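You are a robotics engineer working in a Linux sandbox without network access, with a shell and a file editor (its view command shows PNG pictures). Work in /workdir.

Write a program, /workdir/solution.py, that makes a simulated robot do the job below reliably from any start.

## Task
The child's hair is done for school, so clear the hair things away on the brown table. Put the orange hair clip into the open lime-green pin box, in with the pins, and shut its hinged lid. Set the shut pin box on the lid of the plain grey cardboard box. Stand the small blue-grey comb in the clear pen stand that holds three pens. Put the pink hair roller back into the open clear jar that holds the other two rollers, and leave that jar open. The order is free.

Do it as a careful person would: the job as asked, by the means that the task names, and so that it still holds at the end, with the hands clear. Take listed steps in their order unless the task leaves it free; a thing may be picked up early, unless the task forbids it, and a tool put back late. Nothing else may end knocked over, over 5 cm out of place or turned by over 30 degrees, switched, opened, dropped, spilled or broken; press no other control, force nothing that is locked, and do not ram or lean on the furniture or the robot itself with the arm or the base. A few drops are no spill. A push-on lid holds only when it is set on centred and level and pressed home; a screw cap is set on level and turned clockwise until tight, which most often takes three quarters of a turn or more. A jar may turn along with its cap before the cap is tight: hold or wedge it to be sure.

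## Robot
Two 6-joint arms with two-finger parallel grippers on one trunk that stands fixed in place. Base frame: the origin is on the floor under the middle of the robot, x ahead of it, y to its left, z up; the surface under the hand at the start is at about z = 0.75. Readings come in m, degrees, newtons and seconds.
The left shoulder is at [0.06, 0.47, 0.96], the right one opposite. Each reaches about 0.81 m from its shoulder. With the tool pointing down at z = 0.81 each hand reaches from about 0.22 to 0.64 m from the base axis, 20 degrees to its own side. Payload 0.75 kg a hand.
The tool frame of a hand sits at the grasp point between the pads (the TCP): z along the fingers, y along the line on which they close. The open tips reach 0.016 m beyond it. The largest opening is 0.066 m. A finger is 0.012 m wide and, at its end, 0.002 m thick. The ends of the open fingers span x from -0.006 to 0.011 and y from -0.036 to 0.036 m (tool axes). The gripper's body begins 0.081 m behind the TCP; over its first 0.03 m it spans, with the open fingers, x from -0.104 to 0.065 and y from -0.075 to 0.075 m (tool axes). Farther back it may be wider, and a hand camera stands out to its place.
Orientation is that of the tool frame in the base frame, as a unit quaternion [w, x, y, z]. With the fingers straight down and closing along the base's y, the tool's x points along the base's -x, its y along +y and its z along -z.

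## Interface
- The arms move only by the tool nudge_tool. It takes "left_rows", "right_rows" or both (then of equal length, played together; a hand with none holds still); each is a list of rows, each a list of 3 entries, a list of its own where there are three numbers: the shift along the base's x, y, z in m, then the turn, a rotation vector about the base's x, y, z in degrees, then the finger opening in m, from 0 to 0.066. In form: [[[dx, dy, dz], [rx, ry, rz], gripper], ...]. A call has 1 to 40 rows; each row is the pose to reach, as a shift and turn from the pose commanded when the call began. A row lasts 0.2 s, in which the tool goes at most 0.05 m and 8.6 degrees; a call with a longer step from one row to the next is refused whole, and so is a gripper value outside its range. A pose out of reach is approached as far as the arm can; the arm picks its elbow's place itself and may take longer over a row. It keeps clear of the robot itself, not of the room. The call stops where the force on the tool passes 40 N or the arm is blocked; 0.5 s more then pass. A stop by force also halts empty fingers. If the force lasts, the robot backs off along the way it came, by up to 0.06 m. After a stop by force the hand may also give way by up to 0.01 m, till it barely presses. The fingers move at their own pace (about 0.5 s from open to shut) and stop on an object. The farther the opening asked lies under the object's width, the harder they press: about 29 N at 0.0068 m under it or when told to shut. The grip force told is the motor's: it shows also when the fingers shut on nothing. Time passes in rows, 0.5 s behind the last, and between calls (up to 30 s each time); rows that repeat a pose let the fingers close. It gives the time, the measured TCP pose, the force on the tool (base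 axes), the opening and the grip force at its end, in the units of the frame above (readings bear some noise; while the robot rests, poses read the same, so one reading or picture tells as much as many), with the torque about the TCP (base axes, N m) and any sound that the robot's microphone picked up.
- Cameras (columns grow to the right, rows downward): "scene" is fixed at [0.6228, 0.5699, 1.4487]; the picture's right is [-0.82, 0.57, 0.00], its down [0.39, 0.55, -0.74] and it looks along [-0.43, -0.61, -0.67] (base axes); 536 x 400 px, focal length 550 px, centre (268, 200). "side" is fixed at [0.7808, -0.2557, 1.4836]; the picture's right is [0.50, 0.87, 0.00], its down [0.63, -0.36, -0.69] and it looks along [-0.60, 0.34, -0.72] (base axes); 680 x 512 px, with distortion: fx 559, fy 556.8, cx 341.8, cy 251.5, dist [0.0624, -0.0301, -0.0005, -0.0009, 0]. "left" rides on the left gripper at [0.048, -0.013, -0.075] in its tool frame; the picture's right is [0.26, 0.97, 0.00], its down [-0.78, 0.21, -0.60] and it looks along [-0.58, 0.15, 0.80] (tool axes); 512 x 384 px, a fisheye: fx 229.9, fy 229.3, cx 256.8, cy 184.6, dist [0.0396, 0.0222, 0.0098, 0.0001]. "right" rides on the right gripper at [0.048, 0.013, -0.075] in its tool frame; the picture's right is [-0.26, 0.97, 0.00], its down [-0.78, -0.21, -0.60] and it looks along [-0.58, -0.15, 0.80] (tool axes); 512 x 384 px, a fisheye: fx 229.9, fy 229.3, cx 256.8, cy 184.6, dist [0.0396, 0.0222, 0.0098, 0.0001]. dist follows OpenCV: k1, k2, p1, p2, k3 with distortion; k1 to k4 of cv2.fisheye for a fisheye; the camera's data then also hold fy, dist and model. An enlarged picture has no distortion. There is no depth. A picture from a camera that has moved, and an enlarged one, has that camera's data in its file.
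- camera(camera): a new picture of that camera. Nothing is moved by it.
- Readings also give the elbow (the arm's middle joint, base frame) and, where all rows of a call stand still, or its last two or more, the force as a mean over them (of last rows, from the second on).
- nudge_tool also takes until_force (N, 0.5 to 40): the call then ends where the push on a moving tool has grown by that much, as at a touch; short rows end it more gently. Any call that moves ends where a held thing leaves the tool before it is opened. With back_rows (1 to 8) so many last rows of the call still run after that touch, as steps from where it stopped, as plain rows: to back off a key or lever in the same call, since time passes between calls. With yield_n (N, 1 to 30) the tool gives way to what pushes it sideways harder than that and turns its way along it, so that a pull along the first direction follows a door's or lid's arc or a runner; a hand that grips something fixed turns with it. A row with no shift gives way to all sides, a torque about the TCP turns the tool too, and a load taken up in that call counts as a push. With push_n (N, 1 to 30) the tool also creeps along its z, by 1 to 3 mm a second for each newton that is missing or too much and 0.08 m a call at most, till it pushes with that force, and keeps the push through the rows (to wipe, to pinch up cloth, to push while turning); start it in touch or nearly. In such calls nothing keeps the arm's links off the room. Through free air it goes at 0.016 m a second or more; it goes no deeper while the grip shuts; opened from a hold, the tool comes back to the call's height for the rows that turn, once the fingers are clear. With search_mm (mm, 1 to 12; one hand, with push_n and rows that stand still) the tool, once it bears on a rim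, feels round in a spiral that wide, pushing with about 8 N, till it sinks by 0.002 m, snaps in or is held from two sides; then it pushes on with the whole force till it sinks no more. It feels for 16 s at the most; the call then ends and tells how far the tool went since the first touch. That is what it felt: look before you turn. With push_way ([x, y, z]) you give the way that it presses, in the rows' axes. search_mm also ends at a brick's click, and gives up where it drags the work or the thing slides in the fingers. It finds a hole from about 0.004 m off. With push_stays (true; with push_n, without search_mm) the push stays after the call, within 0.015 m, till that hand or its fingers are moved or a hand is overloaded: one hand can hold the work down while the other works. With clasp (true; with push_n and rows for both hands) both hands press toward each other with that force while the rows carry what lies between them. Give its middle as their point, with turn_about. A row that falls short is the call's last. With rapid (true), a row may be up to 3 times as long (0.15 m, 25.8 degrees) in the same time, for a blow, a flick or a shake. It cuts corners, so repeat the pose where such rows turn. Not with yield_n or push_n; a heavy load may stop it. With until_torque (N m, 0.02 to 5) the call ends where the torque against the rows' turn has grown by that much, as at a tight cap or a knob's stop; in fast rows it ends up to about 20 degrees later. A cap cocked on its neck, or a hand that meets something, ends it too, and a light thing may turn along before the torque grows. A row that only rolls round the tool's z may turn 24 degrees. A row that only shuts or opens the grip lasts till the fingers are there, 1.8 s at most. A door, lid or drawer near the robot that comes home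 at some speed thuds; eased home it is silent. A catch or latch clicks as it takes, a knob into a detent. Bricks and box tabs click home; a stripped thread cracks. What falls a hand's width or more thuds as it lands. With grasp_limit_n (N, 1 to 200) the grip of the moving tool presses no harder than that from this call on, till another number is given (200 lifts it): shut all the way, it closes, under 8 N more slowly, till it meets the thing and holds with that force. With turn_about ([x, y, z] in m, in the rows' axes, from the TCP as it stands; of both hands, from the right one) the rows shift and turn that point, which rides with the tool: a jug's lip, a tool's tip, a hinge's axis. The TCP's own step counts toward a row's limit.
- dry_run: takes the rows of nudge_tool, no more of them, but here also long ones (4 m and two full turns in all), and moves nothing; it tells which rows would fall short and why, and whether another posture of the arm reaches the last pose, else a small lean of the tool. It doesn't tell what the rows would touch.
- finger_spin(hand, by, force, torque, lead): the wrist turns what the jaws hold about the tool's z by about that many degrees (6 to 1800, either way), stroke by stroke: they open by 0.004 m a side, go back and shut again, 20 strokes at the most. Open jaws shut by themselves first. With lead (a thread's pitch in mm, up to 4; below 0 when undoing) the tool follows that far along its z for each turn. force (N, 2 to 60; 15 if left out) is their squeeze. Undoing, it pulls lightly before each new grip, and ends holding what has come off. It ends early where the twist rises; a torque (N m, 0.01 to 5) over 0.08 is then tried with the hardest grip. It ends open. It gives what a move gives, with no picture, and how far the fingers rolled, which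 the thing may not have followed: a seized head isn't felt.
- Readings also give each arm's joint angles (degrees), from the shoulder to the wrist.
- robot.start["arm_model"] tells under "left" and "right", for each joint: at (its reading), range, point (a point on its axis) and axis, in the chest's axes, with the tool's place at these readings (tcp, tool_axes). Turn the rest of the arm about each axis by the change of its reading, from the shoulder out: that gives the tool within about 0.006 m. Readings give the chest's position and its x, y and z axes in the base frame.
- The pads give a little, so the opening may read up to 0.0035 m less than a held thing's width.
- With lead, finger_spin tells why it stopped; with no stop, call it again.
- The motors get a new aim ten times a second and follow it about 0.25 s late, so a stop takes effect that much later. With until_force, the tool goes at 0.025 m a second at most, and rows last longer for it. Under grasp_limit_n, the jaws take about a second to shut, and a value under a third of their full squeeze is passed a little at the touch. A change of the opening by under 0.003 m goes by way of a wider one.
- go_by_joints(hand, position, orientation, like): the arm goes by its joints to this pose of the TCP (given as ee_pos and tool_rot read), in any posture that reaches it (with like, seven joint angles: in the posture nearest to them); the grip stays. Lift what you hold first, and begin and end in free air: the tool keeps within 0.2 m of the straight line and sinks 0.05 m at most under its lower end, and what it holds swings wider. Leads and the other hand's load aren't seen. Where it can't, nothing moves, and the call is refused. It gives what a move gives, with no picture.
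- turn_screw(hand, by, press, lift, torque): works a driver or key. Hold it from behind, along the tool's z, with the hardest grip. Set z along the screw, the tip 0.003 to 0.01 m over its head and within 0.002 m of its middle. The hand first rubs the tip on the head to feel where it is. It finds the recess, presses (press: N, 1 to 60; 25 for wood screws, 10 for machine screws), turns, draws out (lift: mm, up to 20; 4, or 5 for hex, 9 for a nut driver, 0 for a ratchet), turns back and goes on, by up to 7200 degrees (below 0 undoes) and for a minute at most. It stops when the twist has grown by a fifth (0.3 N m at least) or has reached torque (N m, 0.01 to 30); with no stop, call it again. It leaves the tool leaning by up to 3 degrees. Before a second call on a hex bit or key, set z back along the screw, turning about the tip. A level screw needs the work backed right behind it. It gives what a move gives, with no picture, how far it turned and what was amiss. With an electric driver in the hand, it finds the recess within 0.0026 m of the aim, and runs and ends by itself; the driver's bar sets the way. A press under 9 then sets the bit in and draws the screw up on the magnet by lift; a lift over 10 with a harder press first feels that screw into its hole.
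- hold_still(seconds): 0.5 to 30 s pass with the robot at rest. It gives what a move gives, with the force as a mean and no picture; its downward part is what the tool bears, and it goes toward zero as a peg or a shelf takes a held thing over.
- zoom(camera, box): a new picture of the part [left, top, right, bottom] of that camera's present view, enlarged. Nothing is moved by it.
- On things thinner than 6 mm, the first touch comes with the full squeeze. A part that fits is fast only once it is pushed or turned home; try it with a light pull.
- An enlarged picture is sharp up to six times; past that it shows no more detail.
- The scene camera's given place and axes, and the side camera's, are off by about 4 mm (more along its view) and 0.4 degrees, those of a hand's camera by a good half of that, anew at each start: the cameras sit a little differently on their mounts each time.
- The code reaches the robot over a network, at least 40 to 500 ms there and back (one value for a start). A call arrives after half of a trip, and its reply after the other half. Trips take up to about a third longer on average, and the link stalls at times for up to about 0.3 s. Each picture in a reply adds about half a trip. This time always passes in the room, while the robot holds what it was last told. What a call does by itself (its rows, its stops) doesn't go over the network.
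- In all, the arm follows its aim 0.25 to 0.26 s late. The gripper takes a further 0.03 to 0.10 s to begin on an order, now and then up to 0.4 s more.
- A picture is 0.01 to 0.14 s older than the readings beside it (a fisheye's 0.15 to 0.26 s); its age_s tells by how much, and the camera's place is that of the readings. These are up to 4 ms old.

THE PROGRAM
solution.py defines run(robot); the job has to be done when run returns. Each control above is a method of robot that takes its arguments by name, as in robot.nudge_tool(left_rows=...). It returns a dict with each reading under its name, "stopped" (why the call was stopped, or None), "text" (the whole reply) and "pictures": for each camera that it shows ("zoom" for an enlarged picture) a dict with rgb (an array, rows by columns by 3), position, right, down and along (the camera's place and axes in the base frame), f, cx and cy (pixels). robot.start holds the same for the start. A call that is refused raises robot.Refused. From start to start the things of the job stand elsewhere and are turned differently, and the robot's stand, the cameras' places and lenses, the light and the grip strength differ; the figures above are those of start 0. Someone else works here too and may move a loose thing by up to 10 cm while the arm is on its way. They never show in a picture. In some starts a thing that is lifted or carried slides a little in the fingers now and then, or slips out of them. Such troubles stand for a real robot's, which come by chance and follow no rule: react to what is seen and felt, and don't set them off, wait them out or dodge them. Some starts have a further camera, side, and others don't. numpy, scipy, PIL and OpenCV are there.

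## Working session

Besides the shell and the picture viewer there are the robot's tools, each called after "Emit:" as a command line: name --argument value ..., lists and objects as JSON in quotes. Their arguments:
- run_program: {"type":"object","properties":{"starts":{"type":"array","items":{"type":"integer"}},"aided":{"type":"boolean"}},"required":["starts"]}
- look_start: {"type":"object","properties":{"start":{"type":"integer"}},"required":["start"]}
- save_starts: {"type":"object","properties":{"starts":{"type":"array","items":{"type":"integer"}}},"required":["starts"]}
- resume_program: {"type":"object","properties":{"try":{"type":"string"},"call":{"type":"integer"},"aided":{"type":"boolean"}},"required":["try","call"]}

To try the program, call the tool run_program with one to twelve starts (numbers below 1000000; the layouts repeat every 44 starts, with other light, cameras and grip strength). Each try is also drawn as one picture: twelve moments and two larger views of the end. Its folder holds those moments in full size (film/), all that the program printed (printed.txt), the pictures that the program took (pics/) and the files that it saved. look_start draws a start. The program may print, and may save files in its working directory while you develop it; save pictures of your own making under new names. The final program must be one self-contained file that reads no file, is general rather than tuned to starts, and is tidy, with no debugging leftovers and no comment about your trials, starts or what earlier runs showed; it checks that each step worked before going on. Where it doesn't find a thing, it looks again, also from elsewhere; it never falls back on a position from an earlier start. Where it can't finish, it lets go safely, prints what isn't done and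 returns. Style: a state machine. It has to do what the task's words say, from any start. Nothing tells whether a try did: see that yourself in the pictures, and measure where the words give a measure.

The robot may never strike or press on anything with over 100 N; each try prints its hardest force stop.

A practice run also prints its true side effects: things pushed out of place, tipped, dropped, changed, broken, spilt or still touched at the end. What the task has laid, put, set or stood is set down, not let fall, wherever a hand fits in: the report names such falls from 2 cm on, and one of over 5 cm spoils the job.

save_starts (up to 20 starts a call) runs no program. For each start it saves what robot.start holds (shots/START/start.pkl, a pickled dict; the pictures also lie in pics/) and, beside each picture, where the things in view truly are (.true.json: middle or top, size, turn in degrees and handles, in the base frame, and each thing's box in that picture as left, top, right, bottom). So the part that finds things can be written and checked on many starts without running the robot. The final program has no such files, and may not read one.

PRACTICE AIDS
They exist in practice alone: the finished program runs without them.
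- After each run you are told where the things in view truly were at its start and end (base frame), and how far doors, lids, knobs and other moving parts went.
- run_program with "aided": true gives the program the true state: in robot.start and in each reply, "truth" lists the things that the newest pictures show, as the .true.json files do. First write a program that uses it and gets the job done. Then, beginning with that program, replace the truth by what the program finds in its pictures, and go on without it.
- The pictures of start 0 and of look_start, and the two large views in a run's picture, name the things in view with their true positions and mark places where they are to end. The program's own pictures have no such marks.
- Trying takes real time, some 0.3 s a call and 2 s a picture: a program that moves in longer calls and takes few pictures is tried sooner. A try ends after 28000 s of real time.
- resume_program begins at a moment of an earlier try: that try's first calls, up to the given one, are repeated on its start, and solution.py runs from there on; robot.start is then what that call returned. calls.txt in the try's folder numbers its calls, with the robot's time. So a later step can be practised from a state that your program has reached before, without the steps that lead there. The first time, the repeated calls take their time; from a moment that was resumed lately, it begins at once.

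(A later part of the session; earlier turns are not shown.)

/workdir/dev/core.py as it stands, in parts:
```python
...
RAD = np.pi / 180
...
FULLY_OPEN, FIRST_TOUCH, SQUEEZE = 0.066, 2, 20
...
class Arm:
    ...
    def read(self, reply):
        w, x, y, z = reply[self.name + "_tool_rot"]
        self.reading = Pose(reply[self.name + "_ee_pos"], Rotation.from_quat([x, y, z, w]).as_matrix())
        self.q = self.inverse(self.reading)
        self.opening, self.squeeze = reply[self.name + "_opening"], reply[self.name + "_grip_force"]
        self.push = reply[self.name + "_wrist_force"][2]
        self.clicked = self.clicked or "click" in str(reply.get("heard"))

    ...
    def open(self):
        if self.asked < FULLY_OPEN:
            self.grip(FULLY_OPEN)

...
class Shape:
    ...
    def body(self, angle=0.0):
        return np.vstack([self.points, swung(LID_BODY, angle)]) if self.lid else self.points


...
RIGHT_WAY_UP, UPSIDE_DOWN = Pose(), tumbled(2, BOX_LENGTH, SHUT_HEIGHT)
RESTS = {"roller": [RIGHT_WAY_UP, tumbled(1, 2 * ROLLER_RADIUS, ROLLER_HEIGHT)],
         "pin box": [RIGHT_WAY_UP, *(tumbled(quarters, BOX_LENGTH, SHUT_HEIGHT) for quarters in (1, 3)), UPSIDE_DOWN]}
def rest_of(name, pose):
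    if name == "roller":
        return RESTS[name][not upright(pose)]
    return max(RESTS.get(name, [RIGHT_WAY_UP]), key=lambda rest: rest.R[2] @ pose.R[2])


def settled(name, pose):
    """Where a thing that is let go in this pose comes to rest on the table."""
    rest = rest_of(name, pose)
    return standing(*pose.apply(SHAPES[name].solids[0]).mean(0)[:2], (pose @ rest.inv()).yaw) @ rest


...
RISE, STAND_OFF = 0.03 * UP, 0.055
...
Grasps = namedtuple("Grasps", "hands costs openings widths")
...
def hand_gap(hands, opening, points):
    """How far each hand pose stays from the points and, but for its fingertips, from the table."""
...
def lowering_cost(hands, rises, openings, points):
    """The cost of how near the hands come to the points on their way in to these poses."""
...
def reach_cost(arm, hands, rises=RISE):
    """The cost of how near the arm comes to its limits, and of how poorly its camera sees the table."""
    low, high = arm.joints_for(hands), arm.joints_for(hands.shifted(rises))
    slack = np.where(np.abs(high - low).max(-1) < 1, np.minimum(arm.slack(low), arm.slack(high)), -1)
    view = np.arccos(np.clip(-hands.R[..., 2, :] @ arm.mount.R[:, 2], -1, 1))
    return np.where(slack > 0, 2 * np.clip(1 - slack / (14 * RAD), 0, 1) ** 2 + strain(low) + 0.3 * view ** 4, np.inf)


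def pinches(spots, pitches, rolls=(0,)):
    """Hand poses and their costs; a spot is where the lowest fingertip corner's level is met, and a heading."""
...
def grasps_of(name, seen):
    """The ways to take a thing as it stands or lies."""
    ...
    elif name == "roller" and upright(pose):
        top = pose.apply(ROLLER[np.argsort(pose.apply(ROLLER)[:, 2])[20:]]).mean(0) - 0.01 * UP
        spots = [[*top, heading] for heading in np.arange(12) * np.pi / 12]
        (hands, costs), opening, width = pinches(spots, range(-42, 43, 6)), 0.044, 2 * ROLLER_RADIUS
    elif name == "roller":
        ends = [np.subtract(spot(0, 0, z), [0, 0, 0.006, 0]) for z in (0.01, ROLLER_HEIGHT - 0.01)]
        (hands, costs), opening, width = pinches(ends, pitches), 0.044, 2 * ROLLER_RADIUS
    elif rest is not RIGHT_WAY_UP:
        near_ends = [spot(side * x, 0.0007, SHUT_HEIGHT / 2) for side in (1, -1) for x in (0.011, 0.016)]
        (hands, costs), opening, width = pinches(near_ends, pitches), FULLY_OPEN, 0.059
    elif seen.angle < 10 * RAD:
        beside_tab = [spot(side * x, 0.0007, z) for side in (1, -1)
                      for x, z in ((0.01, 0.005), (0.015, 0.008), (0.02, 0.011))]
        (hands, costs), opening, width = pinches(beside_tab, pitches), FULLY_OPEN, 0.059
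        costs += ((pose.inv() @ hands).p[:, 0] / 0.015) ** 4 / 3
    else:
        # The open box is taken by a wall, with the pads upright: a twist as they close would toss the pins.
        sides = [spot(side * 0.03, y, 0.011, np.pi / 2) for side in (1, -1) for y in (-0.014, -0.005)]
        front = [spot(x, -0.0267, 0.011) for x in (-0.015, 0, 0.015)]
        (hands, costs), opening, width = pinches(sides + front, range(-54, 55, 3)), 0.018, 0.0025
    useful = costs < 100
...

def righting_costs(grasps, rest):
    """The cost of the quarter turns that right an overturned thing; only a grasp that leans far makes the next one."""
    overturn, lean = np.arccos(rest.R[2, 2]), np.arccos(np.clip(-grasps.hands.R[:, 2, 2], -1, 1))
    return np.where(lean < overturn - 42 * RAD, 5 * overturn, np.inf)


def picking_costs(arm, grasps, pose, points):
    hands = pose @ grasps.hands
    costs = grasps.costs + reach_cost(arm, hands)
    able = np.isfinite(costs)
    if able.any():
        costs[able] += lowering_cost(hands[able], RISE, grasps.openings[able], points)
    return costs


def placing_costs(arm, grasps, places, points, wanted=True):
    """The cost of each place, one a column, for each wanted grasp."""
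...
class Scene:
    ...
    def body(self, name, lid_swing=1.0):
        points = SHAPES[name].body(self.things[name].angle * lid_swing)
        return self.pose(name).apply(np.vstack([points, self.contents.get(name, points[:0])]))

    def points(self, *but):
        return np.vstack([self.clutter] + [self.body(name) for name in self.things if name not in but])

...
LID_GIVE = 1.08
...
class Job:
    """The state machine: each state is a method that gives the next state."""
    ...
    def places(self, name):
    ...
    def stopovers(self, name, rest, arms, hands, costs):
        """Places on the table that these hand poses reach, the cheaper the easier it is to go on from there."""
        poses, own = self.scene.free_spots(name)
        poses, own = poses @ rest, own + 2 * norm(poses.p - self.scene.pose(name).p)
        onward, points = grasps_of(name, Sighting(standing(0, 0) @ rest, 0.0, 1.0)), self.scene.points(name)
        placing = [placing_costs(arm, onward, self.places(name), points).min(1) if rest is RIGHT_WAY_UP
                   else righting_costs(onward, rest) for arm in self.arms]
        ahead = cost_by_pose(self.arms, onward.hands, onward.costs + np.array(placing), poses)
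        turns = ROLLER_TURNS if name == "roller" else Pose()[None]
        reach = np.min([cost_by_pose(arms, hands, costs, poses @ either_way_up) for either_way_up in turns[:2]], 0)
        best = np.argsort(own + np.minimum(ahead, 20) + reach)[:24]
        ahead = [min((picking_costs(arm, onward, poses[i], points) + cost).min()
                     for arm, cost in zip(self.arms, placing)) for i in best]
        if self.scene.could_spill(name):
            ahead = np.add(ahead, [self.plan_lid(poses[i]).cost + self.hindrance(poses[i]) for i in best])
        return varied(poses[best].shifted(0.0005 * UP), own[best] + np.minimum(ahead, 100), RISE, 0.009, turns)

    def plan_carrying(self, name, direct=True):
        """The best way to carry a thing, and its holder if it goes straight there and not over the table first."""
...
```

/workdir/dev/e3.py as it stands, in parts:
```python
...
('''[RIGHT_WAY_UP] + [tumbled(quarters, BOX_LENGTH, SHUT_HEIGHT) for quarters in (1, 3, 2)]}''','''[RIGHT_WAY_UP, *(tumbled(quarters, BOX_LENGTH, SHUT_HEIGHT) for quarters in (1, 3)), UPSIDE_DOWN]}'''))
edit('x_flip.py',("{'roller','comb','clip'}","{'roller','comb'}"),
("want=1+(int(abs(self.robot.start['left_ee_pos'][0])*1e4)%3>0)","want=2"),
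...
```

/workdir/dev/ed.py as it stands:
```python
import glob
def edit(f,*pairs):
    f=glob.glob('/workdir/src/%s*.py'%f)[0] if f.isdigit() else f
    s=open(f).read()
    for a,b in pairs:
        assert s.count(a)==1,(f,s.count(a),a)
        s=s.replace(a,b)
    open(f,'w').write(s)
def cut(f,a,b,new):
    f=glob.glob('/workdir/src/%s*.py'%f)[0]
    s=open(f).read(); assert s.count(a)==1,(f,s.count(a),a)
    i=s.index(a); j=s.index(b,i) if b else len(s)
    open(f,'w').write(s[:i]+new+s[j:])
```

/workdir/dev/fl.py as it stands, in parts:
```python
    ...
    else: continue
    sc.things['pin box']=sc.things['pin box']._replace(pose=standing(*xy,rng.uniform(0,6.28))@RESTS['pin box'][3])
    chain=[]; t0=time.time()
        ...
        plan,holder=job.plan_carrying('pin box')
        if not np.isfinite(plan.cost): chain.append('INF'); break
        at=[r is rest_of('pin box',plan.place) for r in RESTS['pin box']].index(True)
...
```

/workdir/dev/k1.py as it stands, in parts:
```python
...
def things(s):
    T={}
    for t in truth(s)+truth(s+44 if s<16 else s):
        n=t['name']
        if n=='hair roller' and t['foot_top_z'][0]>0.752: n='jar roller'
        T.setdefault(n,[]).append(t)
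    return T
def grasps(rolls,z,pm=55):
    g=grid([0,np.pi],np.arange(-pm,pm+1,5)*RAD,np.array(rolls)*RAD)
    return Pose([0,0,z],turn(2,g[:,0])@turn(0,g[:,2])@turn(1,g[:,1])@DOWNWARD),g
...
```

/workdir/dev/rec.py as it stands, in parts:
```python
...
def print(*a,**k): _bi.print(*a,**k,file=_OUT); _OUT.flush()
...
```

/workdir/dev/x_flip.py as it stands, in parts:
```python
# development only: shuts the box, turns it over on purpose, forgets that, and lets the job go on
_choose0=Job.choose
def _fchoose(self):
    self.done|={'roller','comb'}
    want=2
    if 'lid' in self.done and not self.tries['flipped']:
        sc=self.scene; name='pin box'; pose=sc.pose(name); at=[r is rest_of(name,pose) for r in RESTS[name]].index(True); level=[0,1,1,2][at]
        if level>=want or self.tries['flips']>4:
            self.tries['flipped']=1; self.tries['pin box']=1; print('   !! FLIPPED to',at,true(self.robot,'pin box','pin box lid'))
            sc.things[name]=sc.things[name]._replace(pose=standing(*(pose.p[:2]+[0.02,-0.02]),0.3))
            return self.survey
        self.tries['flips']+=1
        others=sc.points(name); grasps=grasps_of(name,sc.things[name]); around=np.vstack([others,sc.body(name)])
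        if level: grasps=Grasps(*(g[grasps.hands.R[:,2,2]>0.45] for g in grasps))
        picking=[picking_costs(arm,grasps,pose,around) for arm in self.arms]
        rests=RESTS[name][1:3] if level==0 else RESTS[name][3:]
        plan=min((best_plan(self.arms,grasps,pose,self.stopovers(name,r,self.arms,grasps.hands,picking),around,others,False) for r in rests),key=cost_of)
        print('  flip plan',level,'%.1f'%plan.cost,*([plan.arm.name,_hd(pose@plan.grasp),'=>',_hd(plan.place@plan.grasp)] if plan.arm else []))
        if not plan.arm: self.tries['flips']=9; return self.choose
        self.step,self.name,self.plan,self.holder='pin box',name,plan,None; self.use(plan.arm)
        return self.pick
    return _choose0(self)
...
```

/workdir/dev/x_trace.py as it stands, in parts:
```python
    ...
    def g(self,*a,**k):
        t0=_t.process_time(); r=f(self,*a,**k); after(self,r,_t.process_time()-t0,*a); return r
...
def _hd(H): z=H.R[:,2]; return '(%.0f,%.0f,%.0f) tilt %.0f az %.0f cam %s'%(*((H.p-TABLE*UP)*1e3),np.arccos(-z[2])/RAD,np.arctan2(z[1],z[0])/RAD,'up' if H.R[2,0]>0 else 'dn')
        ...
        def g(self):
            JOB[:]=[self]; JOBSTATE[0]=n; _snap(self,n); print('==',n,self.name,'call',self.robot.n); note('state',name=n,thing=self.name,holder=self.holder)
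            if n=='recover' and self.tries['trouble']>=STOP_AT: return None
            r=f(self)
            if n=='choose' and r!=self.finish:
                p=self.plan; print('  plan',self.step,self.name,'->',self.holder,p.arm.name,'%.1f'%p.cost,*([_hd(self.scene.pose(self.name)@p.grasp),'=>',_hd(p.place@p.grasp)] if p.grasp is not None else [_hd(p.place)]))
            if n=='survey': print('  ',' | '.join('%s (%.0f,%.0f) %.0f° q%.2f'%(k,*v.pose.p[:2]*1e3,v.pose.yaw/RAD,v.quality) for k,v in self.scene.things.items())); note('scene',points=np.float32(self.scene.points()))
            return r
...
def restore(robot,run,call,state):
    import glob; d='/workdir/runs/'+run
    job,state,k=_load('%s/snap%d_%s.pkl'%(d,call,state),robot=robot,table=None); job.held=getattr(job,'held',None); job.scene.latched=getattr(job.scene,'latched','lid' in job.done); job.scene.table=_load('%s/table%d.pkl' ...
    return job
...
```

Emit:
run_program --starts '[246,247,248,249,250,251]' --aided true

```text
start 246: the program ran to its end; ended at 511 s after 221 calls; force stops 0; side effects: none; picture: runs/076_start246/film.png
truly, at the start (base frame, m): orange hair clip middle [0.539, -0.113, 0.751], turned 132.0 degrees; pin box middle [0.574, -0.046, 0.76], turned 78.0 degrees; pin box lid middle [0.535, -0.038, 0.799], turned to 101.1 degrees (shut 0.0, open 115.0); gift box lid middle [0.636, 0.127, 0.811], turned -45.0 degrees; fine comb middle [0.319, 0.036, 0.751], turned -45.0 degrees; pen stand middle [0.417, 0.177, 0.788], turned -45.0 degrees; hair roller middle [0.515, -0.001, 0.78], turned -5.0 degrees; roller jar middle [0.495, 0.071, 0.794], turned -45.0 degrees; pen middle [0.408, 0.176, 0.812], turned -42.0 degrees; pen middle [0.431, 0.153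, 0.811], turned -46.0 degrees; pen middle [0.416, 0.192, 0.808], turned -44.0 degrees; hair roller middle [0.48, 0.075, 0.784], turned -100.0 degrees; hair roller middle [0.506, 0.081, 0.784], turned -100.0 degrees; orange hair clip jaw middle [0.537, -0.111, 0.758], turned to -0.0 degrees (shut 0.0, open 26.0); hair pin middle [0.561, -0.043, 0.755], turned 83.0 degrees; charging plug middle [0.48, 0.261, 0.753], turned -174.0 degrees
truly, at the end (base frame, m): orange hair clip middle [0.655, 0.123, 0.82], turned 67.0 degrees; pin box middle [0.641, 0.123, 0.823], turned -2.0 degrees; pin box lid middle [0.641, 0.123, 0.837], turned to -0.0 degrees (shut 0.0, open 115.0); gift box lid middle [0.637, 0.127, 0.811], turned -45.0 degrees; fine comb middle [0.319, 0.036, 0.751], turned -45.0 degrees; pen stand middle [0.417, 0.177, 0.788], turned -45.0 degrees; hair roller middle [0.515, -0.001, 0.78], turned -5.0 degrees; roller jar middle [0.495, 0.071, 0.794], turned -45.0 degrees; folded notice middle [0.339, 0.401, 0.765], its own corners [[0.305, 0.317, 0.75], [0.331, 0.32, 0.807], [0.314, 0.479, 0.807], [0.288, 0.476, 0.75]], 53% lying open; phone middle [0.455, 0.388, 0.754], turned -174.0 degrees; pen middle [0.416, 0.192, 0.808], turned -44.0 degrees; pen middle [0.408, 0.176, 0.812], turned -42.0 degrees; charging plug middle [0.48, 0.261, 0.753], turned -174.0 degrees; pen middle [0.431, 0.153, 0.811], turned -46.0 degrees
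truly, parts that move: pin box lid turns from 0 (shut) to 115 (open) degrees: 101.1 at the start, 0 to 101.1 on the way, -0 at the end; orange hair clip jaw turns from 0 (shut) to 26 (open) degrees: -0 at the start, -0 to -0 on the way, -0 at the end; right wardrobe door turns from 0 (shut) to 88 (open) degrees: 0 at the start, 0 to 0 on the way, 0 at the end

start 247: the program ran to its end; ended at 576 s after 250 calls; force stops 0; side effects: none; picture: runs/076_start247/film.png
truly, at the start (base frame, m): orange hair clip middle [0.532, -0.162, 0.751], turned 131.0 degrees; pin box middle [0.515, -0.047, 0.76], turned 59.0 degrees; pin box lid middle [0.481, -0.027, 0.799], turned to 101.1 degrees (shut 0.0, open 115.0); gift box lid middle [0.601, 0.163, 0.811], turned -45.0 degrees; fine comb middle [0.284, 0.072, 0.751], turned -45.0 degrees; pen stand middle [0.382, 0.212, 0.788], turned -45.0 degrees; hair roller middle [0.445, 0.009, 0.78], turned 104.0 degrees; roller jar middle [0.46, 0.106, 0.794], turned -45.0 degrees; pen middle [0.373, 0.212, 0.812], turned -42.0 degrees; pen middle [0.396, 0.188, 0.811], turned -46.0 degrees; pen middle [0.381, 0.228, 0.808], turned -44.0 degrees; hair roller middle [0.445, 0.11, 0.784], turned -99.0 degrees; hair roller middle [0.471, 0.117, 0.784], turned -99.0 degrees; charging plug middle [0.444, 0.296, 0.753], turned -174.0 degrees; orange hair clip jaw middle [0.53, -0.16, 0.758], turned to -0.0 degrees (shut 0.0, open 26.0); gift box middle [0.601, 0.163, 0.779], turned -45.0 degrees
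truly, at the end (base frame, m): orange hair clip middle [0.591, 0.151, 0.82], turned 136.0 degrees; pin box middle [0.605, 0.161, 0.823], turned 136.0 degrees; pin box lid middle [0.606, 0.162, 0.837], turned to -0.0 degrees (shut 0.0, open 115.0); gift box lid middle [0.601, 0.163, 0.811], turned -45.0 degrees; fine comb middle [0.284, 0.072, 0.751], turned -45.0 degrees; pen stand middle [0.382, 0.212, 0.788], turned -45.0 degrees; hair roller middle [0.445, 0.009, 0.78], turned 104.0 degrees; roller jar middle [0.46, 0.106, 0.794], turned -45.0 degrees; folded notice middle [0.304, 0.436, 0.765], its own corners [[0.27, 0.352, 0.75], [0.295, 0.355, 0.807], [0.279, 0.514, 0.807], [0.253, 0.512, 0.75]], 53% lying open; phone middle [0.419, 0.423, 0.754], turned -174.0 degrees; pen middle [0.381, 0.228, 0.808], turned -44.0 degrees; pen middle [0.373, 0.212, 0.812], turned -42.0 degrees; charging plug middle [0.444, 0.296, 0.753], turned -174.0 degrees; pen middle [0.396, 0.188, 0.811], turned -46.0 degrees
truly, parts that move: pin box lid turns from 0 (shut) to 115 (open) degrees: 101.1 at the start, 0 to 101.1 on the way, -0 at the end; orange hair clip jaw turns from 0 (shut) to 26 (open) degrees: -0 at the start, -0 to -0 on the way, -0 at the end; radio tuning knob turns from 0 (shut) to 270 (open) degrees: 0 at the start, 0 to 0 on the way, 0 at the end; trinket box lid turns from 0 (shut) to 105 (open) degrees: -0 at the start, -0 to -0 on the way, -0 at the end

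start 248: the program ran to its end; ended at 467 s after 181 calls; force stops 0; side effects: none; picture: runs/076_start248/film.png
truly, at the start (base frame, m): orange hair clip middle [0.534, -0.105, 0.751], turned 51.0 degrees; pin box middle [0.425, -0.047, 0.76], turned -165.0 degrees; pin box lid middle [0.436, -0.085, 0.799], turned to 101.1 degrees (shut 0.0, open 115.0); gift box lid middle [0.566, 0.127, 0.811], turned -45.0 degrees; fine comb middle [0.248, 0.036, 0.751], turned -45.0 degrees; pen stand middle [0.346, 0.177, 0.788], turned -45.0 degrees; hair roller middle [0.51, -0.144, 0.78], turned -39.0 degrees; roller jar middle [0.424, 0.071, 0.794], turned -45.0 degrees; pen middle [0.337, 0.176, 0.812], turned -42.0 degrees; pen middle [0.36, 0.153, 0.811], turned -46.0 degrees; pen middle [0.345, 0.192, 0.808], turned -44.0 degrees; hair roller middle [0.409, 0.075, 0.784], turned -100.0 degrees; hair pin middle [0.429, -0.06, 0.755], turned -160.0 degrees; hair roller middle [0.435, 0.081, 0.784], turned -100.0 degrees; hair pin middle [0.425, -0.046, 0.755], turned -165.0 degrees; hair pin middle [0.421, -0.033, 0.755], turned -169.0 degrees
truly, at the end (base frame, m): orange hair clip middle [0.584, 0.132, 0.82], turned -59.0 degrees; pin box middle [0.567, 0.125, 0.823], turned 121.0 degrees; pin box lid middle [0.567, 0.126, 0.837], turned to -0.0 degrees (shut 0.0, open 115.0); gift box lid middle [0.566, 0.127, 0.811], turned -45.0 degrees; fine comb middle [0.248, 0.036, 0.751], turned -45.0 degrees; pen stand middle [0.346, 0.177, 0.788], turned -45.0 degrees; hair roller middle [0.51, -0.144, 0.78], turned -39.0 degrees; roller jar middle [0.424, 0.071, 0.794], turned -45.0 degrees; folded notice middle [0.269, 0.401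, 0.765], its own corners [[0.234, 0.317, 0.75], [0.26, 0.32, 0.807], [0.244, 0.479, 0.807], [0.218, 0.476, 0.75]], 53% lying open; phone middle [0.384, 0.388, 0.754], turned -174.0 degrees; pen middle [0.345, 0.192, 0.808], turned -44.0 degrees; charging plug middle [0.409, 0.261, 0.753], turned -174.0 degrees; pen middle [0.337, 0.176, 0.812], turned -42.0 degrees; pen middle [0.36, 0.153, 0.811], turned -46.0 degrees; trinket box lid middle [0.692, 0.5, 0.904], turned to -0.0 degrees (shut 0.0, open 105.0); radio tuning knob middle [0.627, 0.407, 0.777], turned to 0.0 degrees (shut 0.0, open 270.0)
truly, parts that move: pin box lid turns from 0 (shut) to 115 (open) degrees: 101.1 at the start, 0 to 101.3 on the way, -0 at the end; orange hair clip jaw turns from 0 (shut) to 26 (open) degrees: -0 at the start, -0 to -0 on the way, -0 at the end; radio tuning knob turns from 0 (shut) to 270 (open) degrees: 0 at the start, 0 to 0 on the way, 0 at the end; trinket box lid turns from 0 (shut) to 105 (open) degrees: -0 at the start, -0 to -0 on the way, -0 at the end; card wallet flap turns from 0 (shut) to 170 (open) degrees: -0 at the start, -0 to -0 on the way, -0 at the end

start 249: the program ran to its end; ended at 501 s after 220 calls; force stops 0; side effects: none; picture: runs/076_start249/film.png
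truly, at the start (base frame, m): orange hair clip middle [0.481, -0.134, 0.751], turned -78.0 degrees; pin box middle [0.441, -0.073, 0.76], turned -27.0 degrees; pin box lid middle [0.459, -0.038, 0.799], turned to 101.1 degrees (shut 0.0, open 115.0); gift box lid middle [0.601, 0.163, 0.811], turned -45.0 degrees; fine comb middle [0.284, 0.071, 0.751], turned -45.0 degrees; pen stand middle [0.382, 0.212, 0.788], turned -45.0 degrees; hair roller middle [0.496, 0.021, 0.78], turned 55.0 degrees; roller jar middle [0.46, 0.106, 0.794], turned -45.0 degrees; pen middle [0.373, 0.211, 0.812], turned -42.0 degrees; pen middle [0.396, 0.188, 0.811], turned -46.0 degrees; pen middle [0.381, 0.228, 0.808], turned -44.0 degrees; hair roller middle [0.445, 0.11, 0.784], turned -100.0 degrees; hair roller middle [0.471, 0.117, 0.784], turned -100.0 degrees; charging plug middle [0.445, 0.296, 0.753], turned -174.0 degrees; hair pin middle [0.435, -0.086, 0.755], turned -32.0 degrees; hair pin middle [0.441, -0.074, 0.755], turned -27.0 degrees
truly, at the end (base frame, m): orange hair clip middle [0.619, 0.164, 0.82], turned -55.0 degrees; pin box middle [0.606, 0.16, 0.823], turned 14.0 degrees; pin box lid middle [0.606, 0.16, 0.837], turned to -0.0 degrees (shut 0.0, open 115.0); gift box lid middle [0.601, 0.162, 0.811], turned -45.0 degrees; fine comb middle [0.284, 0.071, 0.751], turned -45.0 degrees; pen stand middle [0.382, 0.212, 0.788], turned -45.0 degrees; hair roller middle [0.496, 0.021, 0.78], turned 55.0 degrees; roller jar middle [0.46, 0.106, 0.794], turned -45.0 degrees; folded notice middle [0.304, 0.436, 0.765], its own corners [[0.27, 0.352, 0.75], [0.295, 0.355, 0.807], [0.279, 0.514, 0.807], [0.253, 0.511, 0.75]], 53% lying open; phone middle [0.419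, 0.423, 0.754], turned -174.0 degrees; pen middle [0.381, 0.228, 0.808], turned -44.0 degrees; pen middle [0.373, 0.211, 0.812], turned -42.0 degrees; charging plug middle [0.445, 0.296, 0.753], turned -174.0 degrees; pen middle [0.396, 0.188, 0.811], turned -46.0 degrees; radio tuning knob middle [0.662, 0.443, 0.777], turned to 0.0 degrees (shut 0.0, open 270.0)
truly, parts that move: pin box lid turns from 0 (shut) to 115 (open) degrees: 101.1 at the start, 0 to 101.1 on the way, -0 at the end; orange hair clip jaw turns from 0 (shut) to 26 (open) degrees: -0 at the start, -0 to -0 on the way, -0 at the end; radio tuning knob turns from 0 (shut) to 270 (open) degrees: 0 at the start, 0 to 0 on the way, 0 at the end; trinket box lid turns from 0 (shut) to 105 (open) degrees: -0 at the start, -0 to -0 on the way, -0 at the end

start 250: the program ran to its end; ended at 523 s after 255 calls; force stops 0; side effects: none; picture: runs/076_start250/film.png
truly, at the start (base frame, m): orange hair clip middle [0.514, -0.185, 0.751], turned -101.0 degrees; pin box middle [0.578, -0.092, 0.76], turned 131.0 degrees; pin box lid middle [0.548, -0.117, 0.799], turned to 101.1 degrees (shut 0.0, open 115.0); gift box lid middle [0.566, 0.127, 0.811], turned -45.0 degrees; fine comb middle [0.248, 0.036, 0.751], turned -45.0 degrees; pen stand middle [0.346, 0.177, 0.788], turned -45.0 degrees; hair roller middle [0.521, -0.06, 0.78], turned -30.0 degrees; roller jar middle [0.424, 0.071, 0.794], turned -45.0 degrees; pen middle [0.36, 0.153, 0.811], turned -46.0 degrees; pen middle [0.337, 0.176, 0.812], turned -42.0 degrees; pen middle [0.345, 0.192, 0.808], turned -44.0 degrees; hair roller middle [0.409, 0.075, 0.784], turned -100.0 degrees; hair roller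 middle [0.435, 0.081, 0.784], turned -100.0 degrees; orange hair clip jaw middle [0.514, -0.187, 0.758], turned to -0.0 degrees (shut 0.0, open 26.0); charging plug middle [0.409, 0.261, 0.753], turned -174.0 degrees; gift box middle [0.566, 0.127, 0.779], turned -45.0 degrees
truly, at the end (base frame, m): orange hair clip middle [0.56, 0.145, 0.82], turned 32.0 degrees; pin box middle [0.567, 0.127, 0.823], turned -148.0 degrees; pin box lid middle [0.567, 0.128, 0.837], turned to -0.0 degrees (shut 0.0, open 115.0); gift box lid middle [0.566, 0.127, 0.811], turned -45.0 degrees; fine comb middle [0.248, 0.036, 0.751], turned -45.0 degrees; pen stand middle [0.346, 0.177, 0.788], turned -45.0 degrees; hair roller middle [0.521, -0.06, 0.78], turned -30.0 degrees; roller jar middle [0.424, 0.071, 0.794], turned -45.0 degrees; folded notice middle [0.269, 0.401, 0.765], its own corners [[0.234, 0.317, 0.75], [0.26, 0.32, 0.807], [0.244, 0.479, 0.807], [0.218, 0.476, 0.75]], 53% lying open; phone middle [0.384, 0.388, 0.754], turned -174.0 degrees; pen middle [0.345, 0.192, 0.808], turned -44.0 degrees; charging plug middle [0.409, 0.261, 0.753], turned -174.0 degrees; pen middle [0.337, 0.176, 0.812], turned -42.0 degrees; pen middle [0.36, 0.153, 0.811], turned -46.0 degrees; trinket box lid middle [0.692, 0.5, 0.904], turned to -0.0 degrees (shut 0.0, open 105.0); radio tuning knob middle [0.627, 0.407, 0.777], turned to 0.0 degrees (shut 0.0, open 270.0)
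truly, parts that move: pin box lid turns from 0 (shut) to 115 (open) degrees: 101.1 at the start, -0 to 103.5 on the way, -0 at the end; orange hair clip jaw turns from 0 (shut) to 26 (open) degrees: -0 at the start, -0 to -0 on the way, -0 at the end; trinket box lid turns from 0 (shut) to 105 (open) degrees: -0 at the start, -0 to -0 on the way, -0 at the end; radio tuning knob turns from 0 (shut) to 270 (open) degrees: 0 at the start, 0 to 0 on the way, 0 at the end; card wallet flap turns from 0 (shut) to 170 (open) degrees: -0 at the start, -0 to -0 on the way, -0 at the end

start 251: the program ran to its end; ended at 419 s after 205 calls; force stops 0; side effects: none; picture: runs/076_start251/film.png
truly, at the start (base frame, m): orange hair clip middle [0.569, -0.183, 0.751], turned -113.0 degrees; pin box middle [0.51, -0.067, 0.76], turned 68.0 degrees; pin box lid middle [0.474, -0.052, 0.799], turned to 101.1 degrees (shut 0.0, open 115.0); gift box lid middle [0.601, 0.163, 0.811], turned -45.0 degrees; fine comb middle [0.284, 0.071, 0.751], turned -45.0 degrees; pen stand middle [0.382, 0.212, 0.788], turned -45.0 degrees; hair roller middle [0.41, 0.017, 0.78], turned 160.0 degrees; roller jar middle [0.46, 0.106, 0.794], turned -45.0 degrees; pen middle [0.373, 0.211, 0.812], turned -42.0 degrees; pen middle [0.396, 0.188, 0.811], turned -46.0 degrees; pen middle [0.381, 0.228, 0.808], turned -44.0 degrees; hair roller middle [0.445, 0.11, 0.784], turned -100.0 degrees; hair roller middle [0.471, 0.117, 0.784], turned -100.0 degrees; hair pin middle [0.498, -0.062, 0.755], turned 73.0 degrees; charging plug middle [0.445, 0.296, 0.753], turned -174.0 degrees; hair pin middle [0.511, -0.068, 0.755], turned 68.0 degrees
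truly, at the end (base frame, m): orange hair clip middle [0.59, 0.172, 0.82], turned 24.0 degrees; pin box middle [0.599, 0.163, 0.823], turned 135.0 degrees; pin box lid middle [0.6, 0.163, 0.837], turned to -0.0 degrees (shut 0.0, open 115.0); gift box lid middle [0.601, 0.163, 0.811], turned -45.0 degrees; fine comb middle [0.284, 0.071, 0.751], turned -45.0 degrees; pen stand middle [0.382, 0.212, 0.788], turned -45.0 degrees; hair roller middle [0.41, 0.017, 0.78], turned 160.0 degrees; roller jar middle [0.46, 0.106, 0.794], turned -45.0 degrees; folded notice middle [0.304, 0.436, 0.765], its own corners [[0.27, 0.352, 0.75], [0.295, 0.355, 0.807], [0.279, 0.514, 0.807], [0.253, 0.511, 0.75]], 53% lying open; phone middle [0.419, 0.423, 0.754], turned -174.0 degrees; pen middle [0.381, 0.228, 0.808], turned -44.0 degrees; pen middle [0.373, 0.211, 0.812], turned -42.0 degrees; charging plug middle [0.445, 0.296, 0.753], turned -174.0 degrees; pen middle [0.396, 0.188, 0.811], turned -46.0 degrees; radio tuning knob middle [0.662, 0.443, 0.777], turned to 0.0 degrees (shut 0.0, open 270.0)
truly, parts that move: pin box lid turns from 0 (shut) to 115 (open) degrees: 101.1 at the start, 0 to 101.1 on the way, -0 at the end; orange hair clip jaw turns from 0 (shut) to 26 (open) degrees: -0 at the start, -0 to -0 on the way, -0 at the end; radio tuning knob turns from 0 (shut) to 270 (open) degrees: 0 at the start, 0 to 0 on the way, 0 at the end
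```

```bash
cd /workdir/runs; for d in 076_*; do echo "### $d"; grep -E "flip plan|FLIPPED|study box|Trouble|  plan pin|stowed pin|Traceback|!!" $d/out.txt | cut -c1-140; done
```

```text
### 076_start246
  flip plan 0 13.9 right (571,-61,12) tilt 45 az 79 cam dn => (561,-141,47) tilt 45 az -30 cam up
  study box #114 0.186 0.399 0.374 0.169 -> 1 true tilt 86 1.0s
  flip plan 1 inf
   !! FLIPPED to 1 pin box [ 570. -142.  782.] pin box lid [ 558. -135.  783.]
  study box #137 0.196 0.402 0.372 0.181 -> 1 true tilt 86 1.1s
  plan pin box pin box -> None right 11.9 (563,-141,51) tilt 50 az -29 cam up => (279,140,14) tilt 40 az 90 cam dn
  study box #178 0.490 0.185 0.198 0.411 -> 0 true tilt 0 0.9s
  plan pin box pin box -> grey box left 5.0 (441,-65,14) tilt 30 az -29 cam up => (611,128,77) tilt 30 az 0 cam up
  stowed pin box True [ 1.1 -7.9 62.5] q0.44
### 076_start247
  flip plan 0 14.2 right (506,-66,14) tilt 35 az 59 cam dn => (559,-101,52) tilt 55 az 0 cam up
  study box #120 0.220 0.437 0.392 0.186 -> 1 true tilt 86 0.7s
  flip plan 1 inf
   !! FLIPPED to 1 pin box [567. -97. 782.] pin box lid [553. -97. 783.]
  study box #143 0.261 0.426 0.385 0.244 -> 1 true tilt 86 1.0s
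Trouble: no way is seen to set the pin box on the grey box
  study box #167 0.258 0.431 0.393 0.248 -> 1 true tilt 86 0.9s
  plan pin box pin box -> None right 11.5 (564,-99,46) tilt 50 az -1 cam up => (487,-93,14) tilt 40 az 120 cam dn
  study box #204 0.492 0.193 0.198 0.414 -> 0 true tilt 0 0.9s
  plan pin box pin box -> grey box left 5.1 (473,-61,14) tilt 35 az -60 cam up => (586,175,77) tilt 35 az -45 cam up
  stowed pin box True [ 2.8 -5.7 62.7] q0.45
### 076_start248
  flip plan 0 14.4 right (405,-50,14) tilt 35 az 15 cam dn => (399,-120,52) tilt 55 az 30 cam up
  study box #117 0.151 0.344 0.402 0.142 -> 2 true tilt 86 0.9s
  flip plan 1 inf
   !! FLIPPED to 2 pin box [427. -76. 782.] pin box lid [413. -77. 783.]
  study box #140 0.184 0.338 0.387 0.151 -> 2 true tilt 86 1.5s
  plan pin box pin box -> grey box left 6.6 (424,-78,51) tilt 50 az -2 cam up => (554,143,76) tilt 40 az -60 cam dn
  stowed pin box True [ 0.9 -3.2 62.7] q0.43
### 076_start249
  flip plan 0 17.8 right (423,-68,12) tilt 15 az -27 cam up => (581,-79,52) tilt 75 az 60 cam dn
  study box #116 0.293 0.476 0.437 0.261 -> 1 true tilt 86 0.9s
  flip plan 1 inf
   !! FLIPPED to 1 pin box [588. -76. 782.] pin box lid [581. -88. 783.]
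  study box #140 0.255 0.439 0.390 0.221 -> 1 true tilt 86 1.7s
  plan pin box pin box -> None right 10.8 (586,-80,46) tilt 50 az 62 cam up => (447,-72,14) tilt 40 az -30 cam dn
  study box #175 0.493 0.194 0.209 0.424 -> 0 true tilt 0 0.9s
  plan pin box pin box -> grey box left 5.4 (445,-68,14) tilt 30 az -28 cam up => (579,157,77) tilt 30 az 15 cam up
  stowed pin box True [ 2.4 -6.1 62.9] q0.42
### 076_start250
  flip plan 0 15.3 right (406,-69,14) tilt 35 az -30 cam dn => (579,-159,52) tilt 55 az 0 cam up
  study box #152 0.221 0.389 0.432 0.170 -> 2 true tilt 86 0.8s
  flip plan 1 inf
   !! FLIPPED to 2 pin box [ 584. -162.  782.] pin box lid [ 571. -162.  783.]
  study box #175 0.240 0.374 0.424 0.236 -> 2 true tilt 86 1.5s
  plan pin box pin box -> None right 10.7 (580,-161,51) tilt 50 az 1 cam up => (402,-71,14) tilt 40 az -30 cam dn
  study box #210 0.498 0.165 0.166 0.417 -> 0 true tilt 0 0.9s
  plan pin box pin box -> grey box left 4.6 (404,-65,14) tilt 30 az -29 cam up => (549,116,77) tilt 30 az 30 cam up
  stowed pin box True [ 1.4 -1.6 63.7] q0.50
### 076_start251
  flip plan 0 13.8 right (507,-80,12) tilt 45 az 68 cam dn => (522,-61,47) tilt 45 az -0 cam up
  study box #111 0.194 0.413 0.372 0.179 -> 1 true tilt 86 0.7s
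  flip plan 1 inf
   !! FLIPPED to 1 pin box [527. -63. 782.] pin box lid [513. -63. 783.]
  study box #134 0.254 0.417 0.380 0.218 -> 1 true tilt 86 0.9s
  plan pin box pin box -> None right 11.1 (522,-62,46) tilt 50 az -0 cam up => (467,-73,14) tilt 40 az 120 cam dn
  study box #169 0.481 0.189 0.190 0.401 -> 0 true tilt 0 0.9s
  plan pin box pin box -> grey box left 5.3 (452,-42,13) tilt 25 az -59 cam dn => (584,178,76) tilt 25 az -45 cam dn
  stowed pin box True [-0.7 -0.5 62.6] q0.44
```

```bash
cd /workdir/dev; ls ../runs/076_start247 | grep -E "snap1[3-6]"; cat > d1.py <<'E'
import sys,glob,os,re,time,numpy as np
src=''.join(open(f).read()+'\n' for f in sorted(glob.glob(os.environ.get('SRC','/workdir/src')+'/*.py')))
exec(compile(src,'sol','exec'))
def note(*a,**k): pass
exec(open('/workdir/dev/x_trace.py').read())
np.set_printoptions(precision=1,suppress=True,linewidth=200)
class R: n=0; truth=None
E
cat > d2.py <<'E'
exec(open('d1.py').read())
job=restore(R(),'076_start247',143,'choose'); sc=job.scene; name='pin box'
pose,others=sc.pose(name),sc.points(name); g=grasps_of(name,sc.things[name]); around=np.vstack([others,sc.body(name,LID_GIVE)])
ri=np.isfinite(righting_costs(g,rest_of(name,pose)))
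for arm in job.arms:
    c=picking_costs(arm,g,pose,around); h=pose@g.hands
    print(arm.name,c.min(),c[ri].min(),'reach',reach_cost(arm,h)[ri].min(),'low',lowering_cost(h[ri],RISE,0.066,around),lowering_cost(h[ri],RISE,0.066,others))
print(job.plan_carrying(name)[0].cost)
E
python3 d2.py
```

```text
snap143_choose.pkl
snap143_recover.pkl
snap144_survey.pkl
snap167_choose.pkl
snap167_pick.pkl
left inf inf reach inf low [inf inf inf inf inf inf inf inf 3.1 3.1 3.1 3.1 2.9 2.9 2.9 2.9] [0.2 6.4 0.3 0.2 0.4 inf 0.3 0.3 0.  0.1 0.  0.  0.  0.  0.  0. ]
right 3.0313350883168377 3.202933338904135 reach 0.0007265836631130503 low [inf inf inf inf inf inf inf inf 3.1 3.1 3.1 3.1 2.9 2.9 2.9 2.9] [0.2 6.4 0.3 0.2 0.4 inf 0.3 0.3 0.  0.1 0.  0.  0.  0.  0.  0. ]
inf
```

```bash
cd /workdir/dev; cat > e4.py <<'E'
from ed import *
cut('60','def righting_costs','def picking_costs','')
edit('60',('''        near_ends = [spot''','''        # An overturned box is righted a quarter turn at a time, which takes a hand that leans far to the proper side.
        near_ends = [spot'''),
('''pinches(near_ends, pitches), FULLY_OPEN, 0.059
''','''pinches(near_ends, pitches), FULLY_OPEN, 0.059
        righting = overturn(rest) - np.arccos(np.clip(-hands.R[:, :, 2] @ pose.R[:, 2], -1, 1))
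        costs += 4 * np.clip((45 * RAD - righting) / (15 * RAD), 0, 1)
'''))
edit('40',('''def settled(''','''def overturn(rest):
    return np.arccos(rest.R[2, 2])


def settled('''))
edit('80',('''        placing = [placing_costs(arm, onward, self.places(name), points).min(1) if rest is RIGHT_WAY_UP
                   else righting_costs(onward, rest) for arm in self.arms]
''','''        placing = [placing_costs(arm, onward, self.places(name), points).min(1) if rest is RIGHT_WAY_UP
                   else [5 * overturn(rest)] for arm in self.arms]
'''))
edit('x_flip.py',("        plan=min((best_plan","        FLIP[0]=True\n        plan=min((best_plan"),("        print('  flip plan'","        FLIP[0]=False\n        print('  flip plan'"),
("if level: grasps=Grasps(*(g[grasps.hands.R[:,2,2]>0.45] for g in grasps))","if level: FLIP[0]=True; grasps=grasps_of(name,sc.things[name])"),
("_choose0=Job.choose\n","""_choose0=Job.choose
FLIP=[False]; _go=grasps_of
def grasps_of(name,seen):
    g=_go(name,seen)
    if FLIP[0] and 0<overturn(rest_of(name,seen.pose))<3: g=Grasps(*(e[g.hands.R[:,2,2]>0.6] for g0 in [g] for e in g0)); g=g._replace(costs=g.costs-4)
    return g
"""))
E
PYTHONPATH=. python3 e4.py; sed -i 's/^ri=.*/ri=g.costs<1/' d2.py; python3 d2.py; sed -i "s/if not np.isfinite(plan.cost): chain/if not np.isfinite(plan.cost): chain/; s/@RESTS\['pin box'\]\[3\])/@RESTS['pin box'][int(os.environ.get('REST',3))])/" fl.py
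export OMP_NUM_THREADS=1 OPENBLAS_NUM_THREADS=1; A=$(ls ../runs | grep -E "^(069|063|062)_"); (REST=1 python3 fl.py 0 $(echo "$A") > fl0.log 2>&1 & python3 fl.py 1 $(echo "$A") > fl1.log 2>&1; wait); cat fl0.log fl1.log | cut -c10-
```

```text
left inf inf reach inf low [inf inf inf inf inf inf inf inf 3.1 3.1 3.1 3.1 2.9 2.9 2.9 2.9] [0.2 6.4 0.3 0.2 0.4 inf 0.3 0.3 0.  0.1 0.  0.  0.  0.  0.  0. ]
right 3.202933338904136 3.202933338904136 reach 0.0007265836631130503 low [inf inf inf inf inf inf inf inf 3.1 3.1 3.1 3.1 2.9 2.9 2.9 2.9] [0.2 6.4 0.3 0.2 0.4 inf 0.3 0.3 0.  0.1 0.  0.  0.  0.  0.  0. ]
inf
176 [392. -98.] G(6 50>40) 0s
177 [531.   3.] Edrag(17 30>30) U(10 50>40) G(5 40>40) 10s
178 [403. -48.] U(9 50>40) G(5 30>30) 4s
179 [454.   8.] G(8 25>65) 3s
180 [468. -52.] U(11 50>40) G(5 30>30) 4s
181 [493. -56.] E(19 10>10) G(5 50>40) 3s
182 [520.  10.] G(8 35>55) 4s
183 [466. -37.] G(10 30>60) 4s
184 [ 356. -189.] G(9 35>55) 4s
185 [477.  30.] E(20 25>25) G(5 50>40) 3s
186 [480.  26.] G(6 45>45) 0s
187 [484. -94.] E(18 10>10) U(11 50>40) G(6 30>30) 8s
188 [440.  27.] E(18 10>10) G(5 50>40) 5s
189 [576. -80.] E(19 50>50) G(6 45>45) 3s
190 [380. -36.] G(8 25>65) 6s
191 [428. -69.] G(5 50>40) 0s
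230 [473.  34.] E(19 15>15) U(9 50>40) G(4 30>30) 8s
231 [532. -81.] Edrag(16 20>20) U(11 45>45) G(6 40>40) 12s
232 [445.   1.] G(5 50>40) 0s
233 [565. -55.] U(10 50>40) G(5 30>30) 3s
234 [450. -30.] G(5 50>40) 0s
235 [434. -50.] G(7 50>40) 0s
236 [425. -14.] G(7 40>50) 0s
237 [567.  48.] E(21 50>50) G(5 50>40) 2s
238 [439. -97.] E(19 10>10) U(10 50>40) G(5 30>30) 7s
239 [403. -87.] E(19 10>10) U(10 50>40) G(5 30>30) 6s
240 [410. -88.] U(10 50>40) G(5 25>25) 3s
241 [ 408. -141.] G(6 45>45) 0s
176 [404. -93.] E(15 45>45) G(5 50>40) 4s
177 [457. -89.] E(16 45>45) U(10 50>40) G(5 35>35) 10s
178 [510.  13.] Ddrag(18 30>30) E(17 40>50) U(9 50>40) G(4 30>30) 11s
179 [484.  -5.] D(36 15>15) E(16 45>45) G(5 50>40) 8s
180 [ 427. -117.] E(16 45>45) U(10 50>40) G(5 30>30) 9s
181 [440. -81.] E(15 45>45) G(5 50>40) 4s
182 [505. -13.] D(30 25>25) E(16 45>45) G(5 50>40) 8s
183 [461. -80.] E(21 45>45) G(5 45>45) 6s
184 [ 417. -122.] E(15 45>45) G(5 50>40) 4s
185 [416.  23.] E(17 45>45) G(5 50>40) 5s
186 [503.  22.] E(17 40>50) G(5 50>40) 3s
187 [522. -27.] Ddrag(17 30>30) E(16 45>45) U(10 50>40) G(6 30>30) 12s
188 [422.  15.] E(15 45>45) G(5 50>40) 4s
189 [567.  26.] Ddrag(19 40>40) E(17 45>45) G(6 45>45) 6s
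190 [361. -18.] E(19 50>40) G(5 45>45) 4s
191 [415. -58.] E(15 45>45) G(5 50>40) 4s
230 [430.  40.] E(16 45>45) G(5 50>40) 3s
231 [543.  14.] Ddrag(19 40>40) E(18 45>45) G(11 35>55) 13s
232 [411.  14.] E(15 45>45) G(5 50>40) 4s
233 [580.  15.] E(21 45>45) G(5 50>40) 3s
234 [374. -20.] E(16 45>45) G(5 50>40) 4s
235 [416. -23.] E(16 45>45) G(5 50>40) 4s
236 [ 301. -127.] E(16 45>45) G(5 50>40) 3s
237 [555.  45.] E(17 45>45) U(9 50>40) G(4 25>25) 5s
238 [458. -80.] E(22 50>40) U(10 45>45) G(5 30>30) 6s
239 [ 397. -120.] E(17 45>45) G(10 35>55) 6s
240 [542.   6.] Ddrag(22 40>40) E(19 45>45) U(11 50>40) G(5 25>25) 9s
241 [ 325. -144.] E(16 45>45) G(5 50>40) 4s
```

```bash
cd /workdir/dev; cat >> d2.py <<'E'
picking=[picking_costs(a,g,pose,around) for a in job.arms]
for rest in RESTS[name]:
    P=job.stopovers(name,rest,job.arms,g.hands,picking); arm=job.arms[1]
    w=picking[1]<picking[1].min()+5
    c=placing_costs(arm,g,P,others,w); hands=P.poses[None]@g.hands[w][:,None]
    rc=reach_cost(arm,hands,P.rises); gap=hand_gap(hands,0.066,others)
    print(len(P.costs),P.costs.min(),c.min(),'reach',rc.min(),'gap',gap[np.isfinite(rc)].max()*1e3)
    if rest is RIGHT_WAY_UP:
        for i in np.flatnonzero(w): print('  ',i,'%.1f'%picking[1][i],_hd(pose@g.hands[i]),'=>',_hd(P.poses[0]@g.hands[i]),'%.1f'%(hand_gap(P.poses[0:1]@g.hands[i],0.066,others)[0]*1e3)) if picking[1][i]<6 else 0
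print(sc.things[name].pose.p,sc.things[name].pose.R,sc.latched)
E
python3 d2.py
```

```text
left inf inf reach inf low [inf inf inf inf inf inf inf inf 3.1 3.1 3.1 3.1 2.9 2.9 2.9 2.9] [0.2 6.4 0.3 0.2 0.4 inf 0.3 0.3 0.  0.1 0.  0.  0.  0.  0.  0. ]
right 3.202933338904136 3.202933338904136 reach 0.0007265836631130503 low [inf inf inf inf inf inf inf inf 3.1 3.1 3.1 3.1 2.9 2.9 2.9 2.9] [0.2 6.4 0.3 0.2 0.4 inf 0.3 0.3 0.  0.1 0.  0.  0.  0.  0.  0. ]
inf
24 2.9903271608433184 3.6889652251217946 reach 0.0002518768324620355 gap 29.849566519260406
   102 4.7 (563,-100,46) tilt 40 az 1 cam up => (448,-92,14) tilt 50 az -30 cam dn 10.0
   103 3.4 (563,-100,46) tilt 45 az 1 cam up => (448,-92,14) tilt 45 az -30 cam dn 11.0
   104 3.5 (563,-100,46) tilt 50 az 1 cam up => (447,-92,14) tilt 40 az -30 cam dn 11.4
   105 5.0 (563,-100,46) tilt 50 az 1 cam dn => (447,-92,14) tilt 40 az -30 cam up 6.9
   106 4.6 (563,-100,46) tilt 45 az 1 cam dn => (448,-92,14) tilt 45 az -30 cam up 3.2
   107 5.6 (563,-100,46) tilt 40 az 1 cam dn => (448,-92,14) tilt 50 az -30 cam up -10.3
   143 5.8 (563,-100,50) tilt 35 az 1 cam up => (444,-90,14) tilt 55 az -30 cam dn 3.6
   144 4.5 (563,-100,51) tilt 40 az 1 cam up => (444,-90,14) tilt 50 az -30 cam dn 7.7
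   145 3.2 (563,-100,51) tilt 45 az 1 cam up => (443,-90,14) tilt 45 az -30 cam dn 11.4
   146 3.3 (563,-100,51) tilt 50 az 1 cam up => (443,-89,14) tilt 40 az -30 cam dn 11.4
   147 4.8 (563,-100,51) tilt 50 az 1 cam dn => (443,-89,14) tilt 40 az -30 cam up 6.5
   148 4.4 (563,-100,51) tilt 45 az 1 cam dn => (443,-90,14) tilt 45 az -30 cam up 2.1
   149 5.4 (563,-100,51) tilt 40 az 1 cam dn => (444,-90,14) tilt 50 az -30 cam up -10.3
24 8.803008164020664 8.803178787161846 reach 0.00017062314118213316 gap 62.63238191604614Traceback (most recent call last):
  File "/workdir/dev/d2.py", line 15, in <module>
    print(len(P.costs),P.costs.min(),c.min(),'reach',rc.min(),'gap',gap[np.isfinite(rc)].max()*1e3)
                                                                    ~~~~~~~~~~~~~~~~~~~~~~~~^^
    return umr_maximum(a, axis, None, out, keepdims, initial, where)
ValueError: zero-size array to reduction operation maximum which has no identity
```

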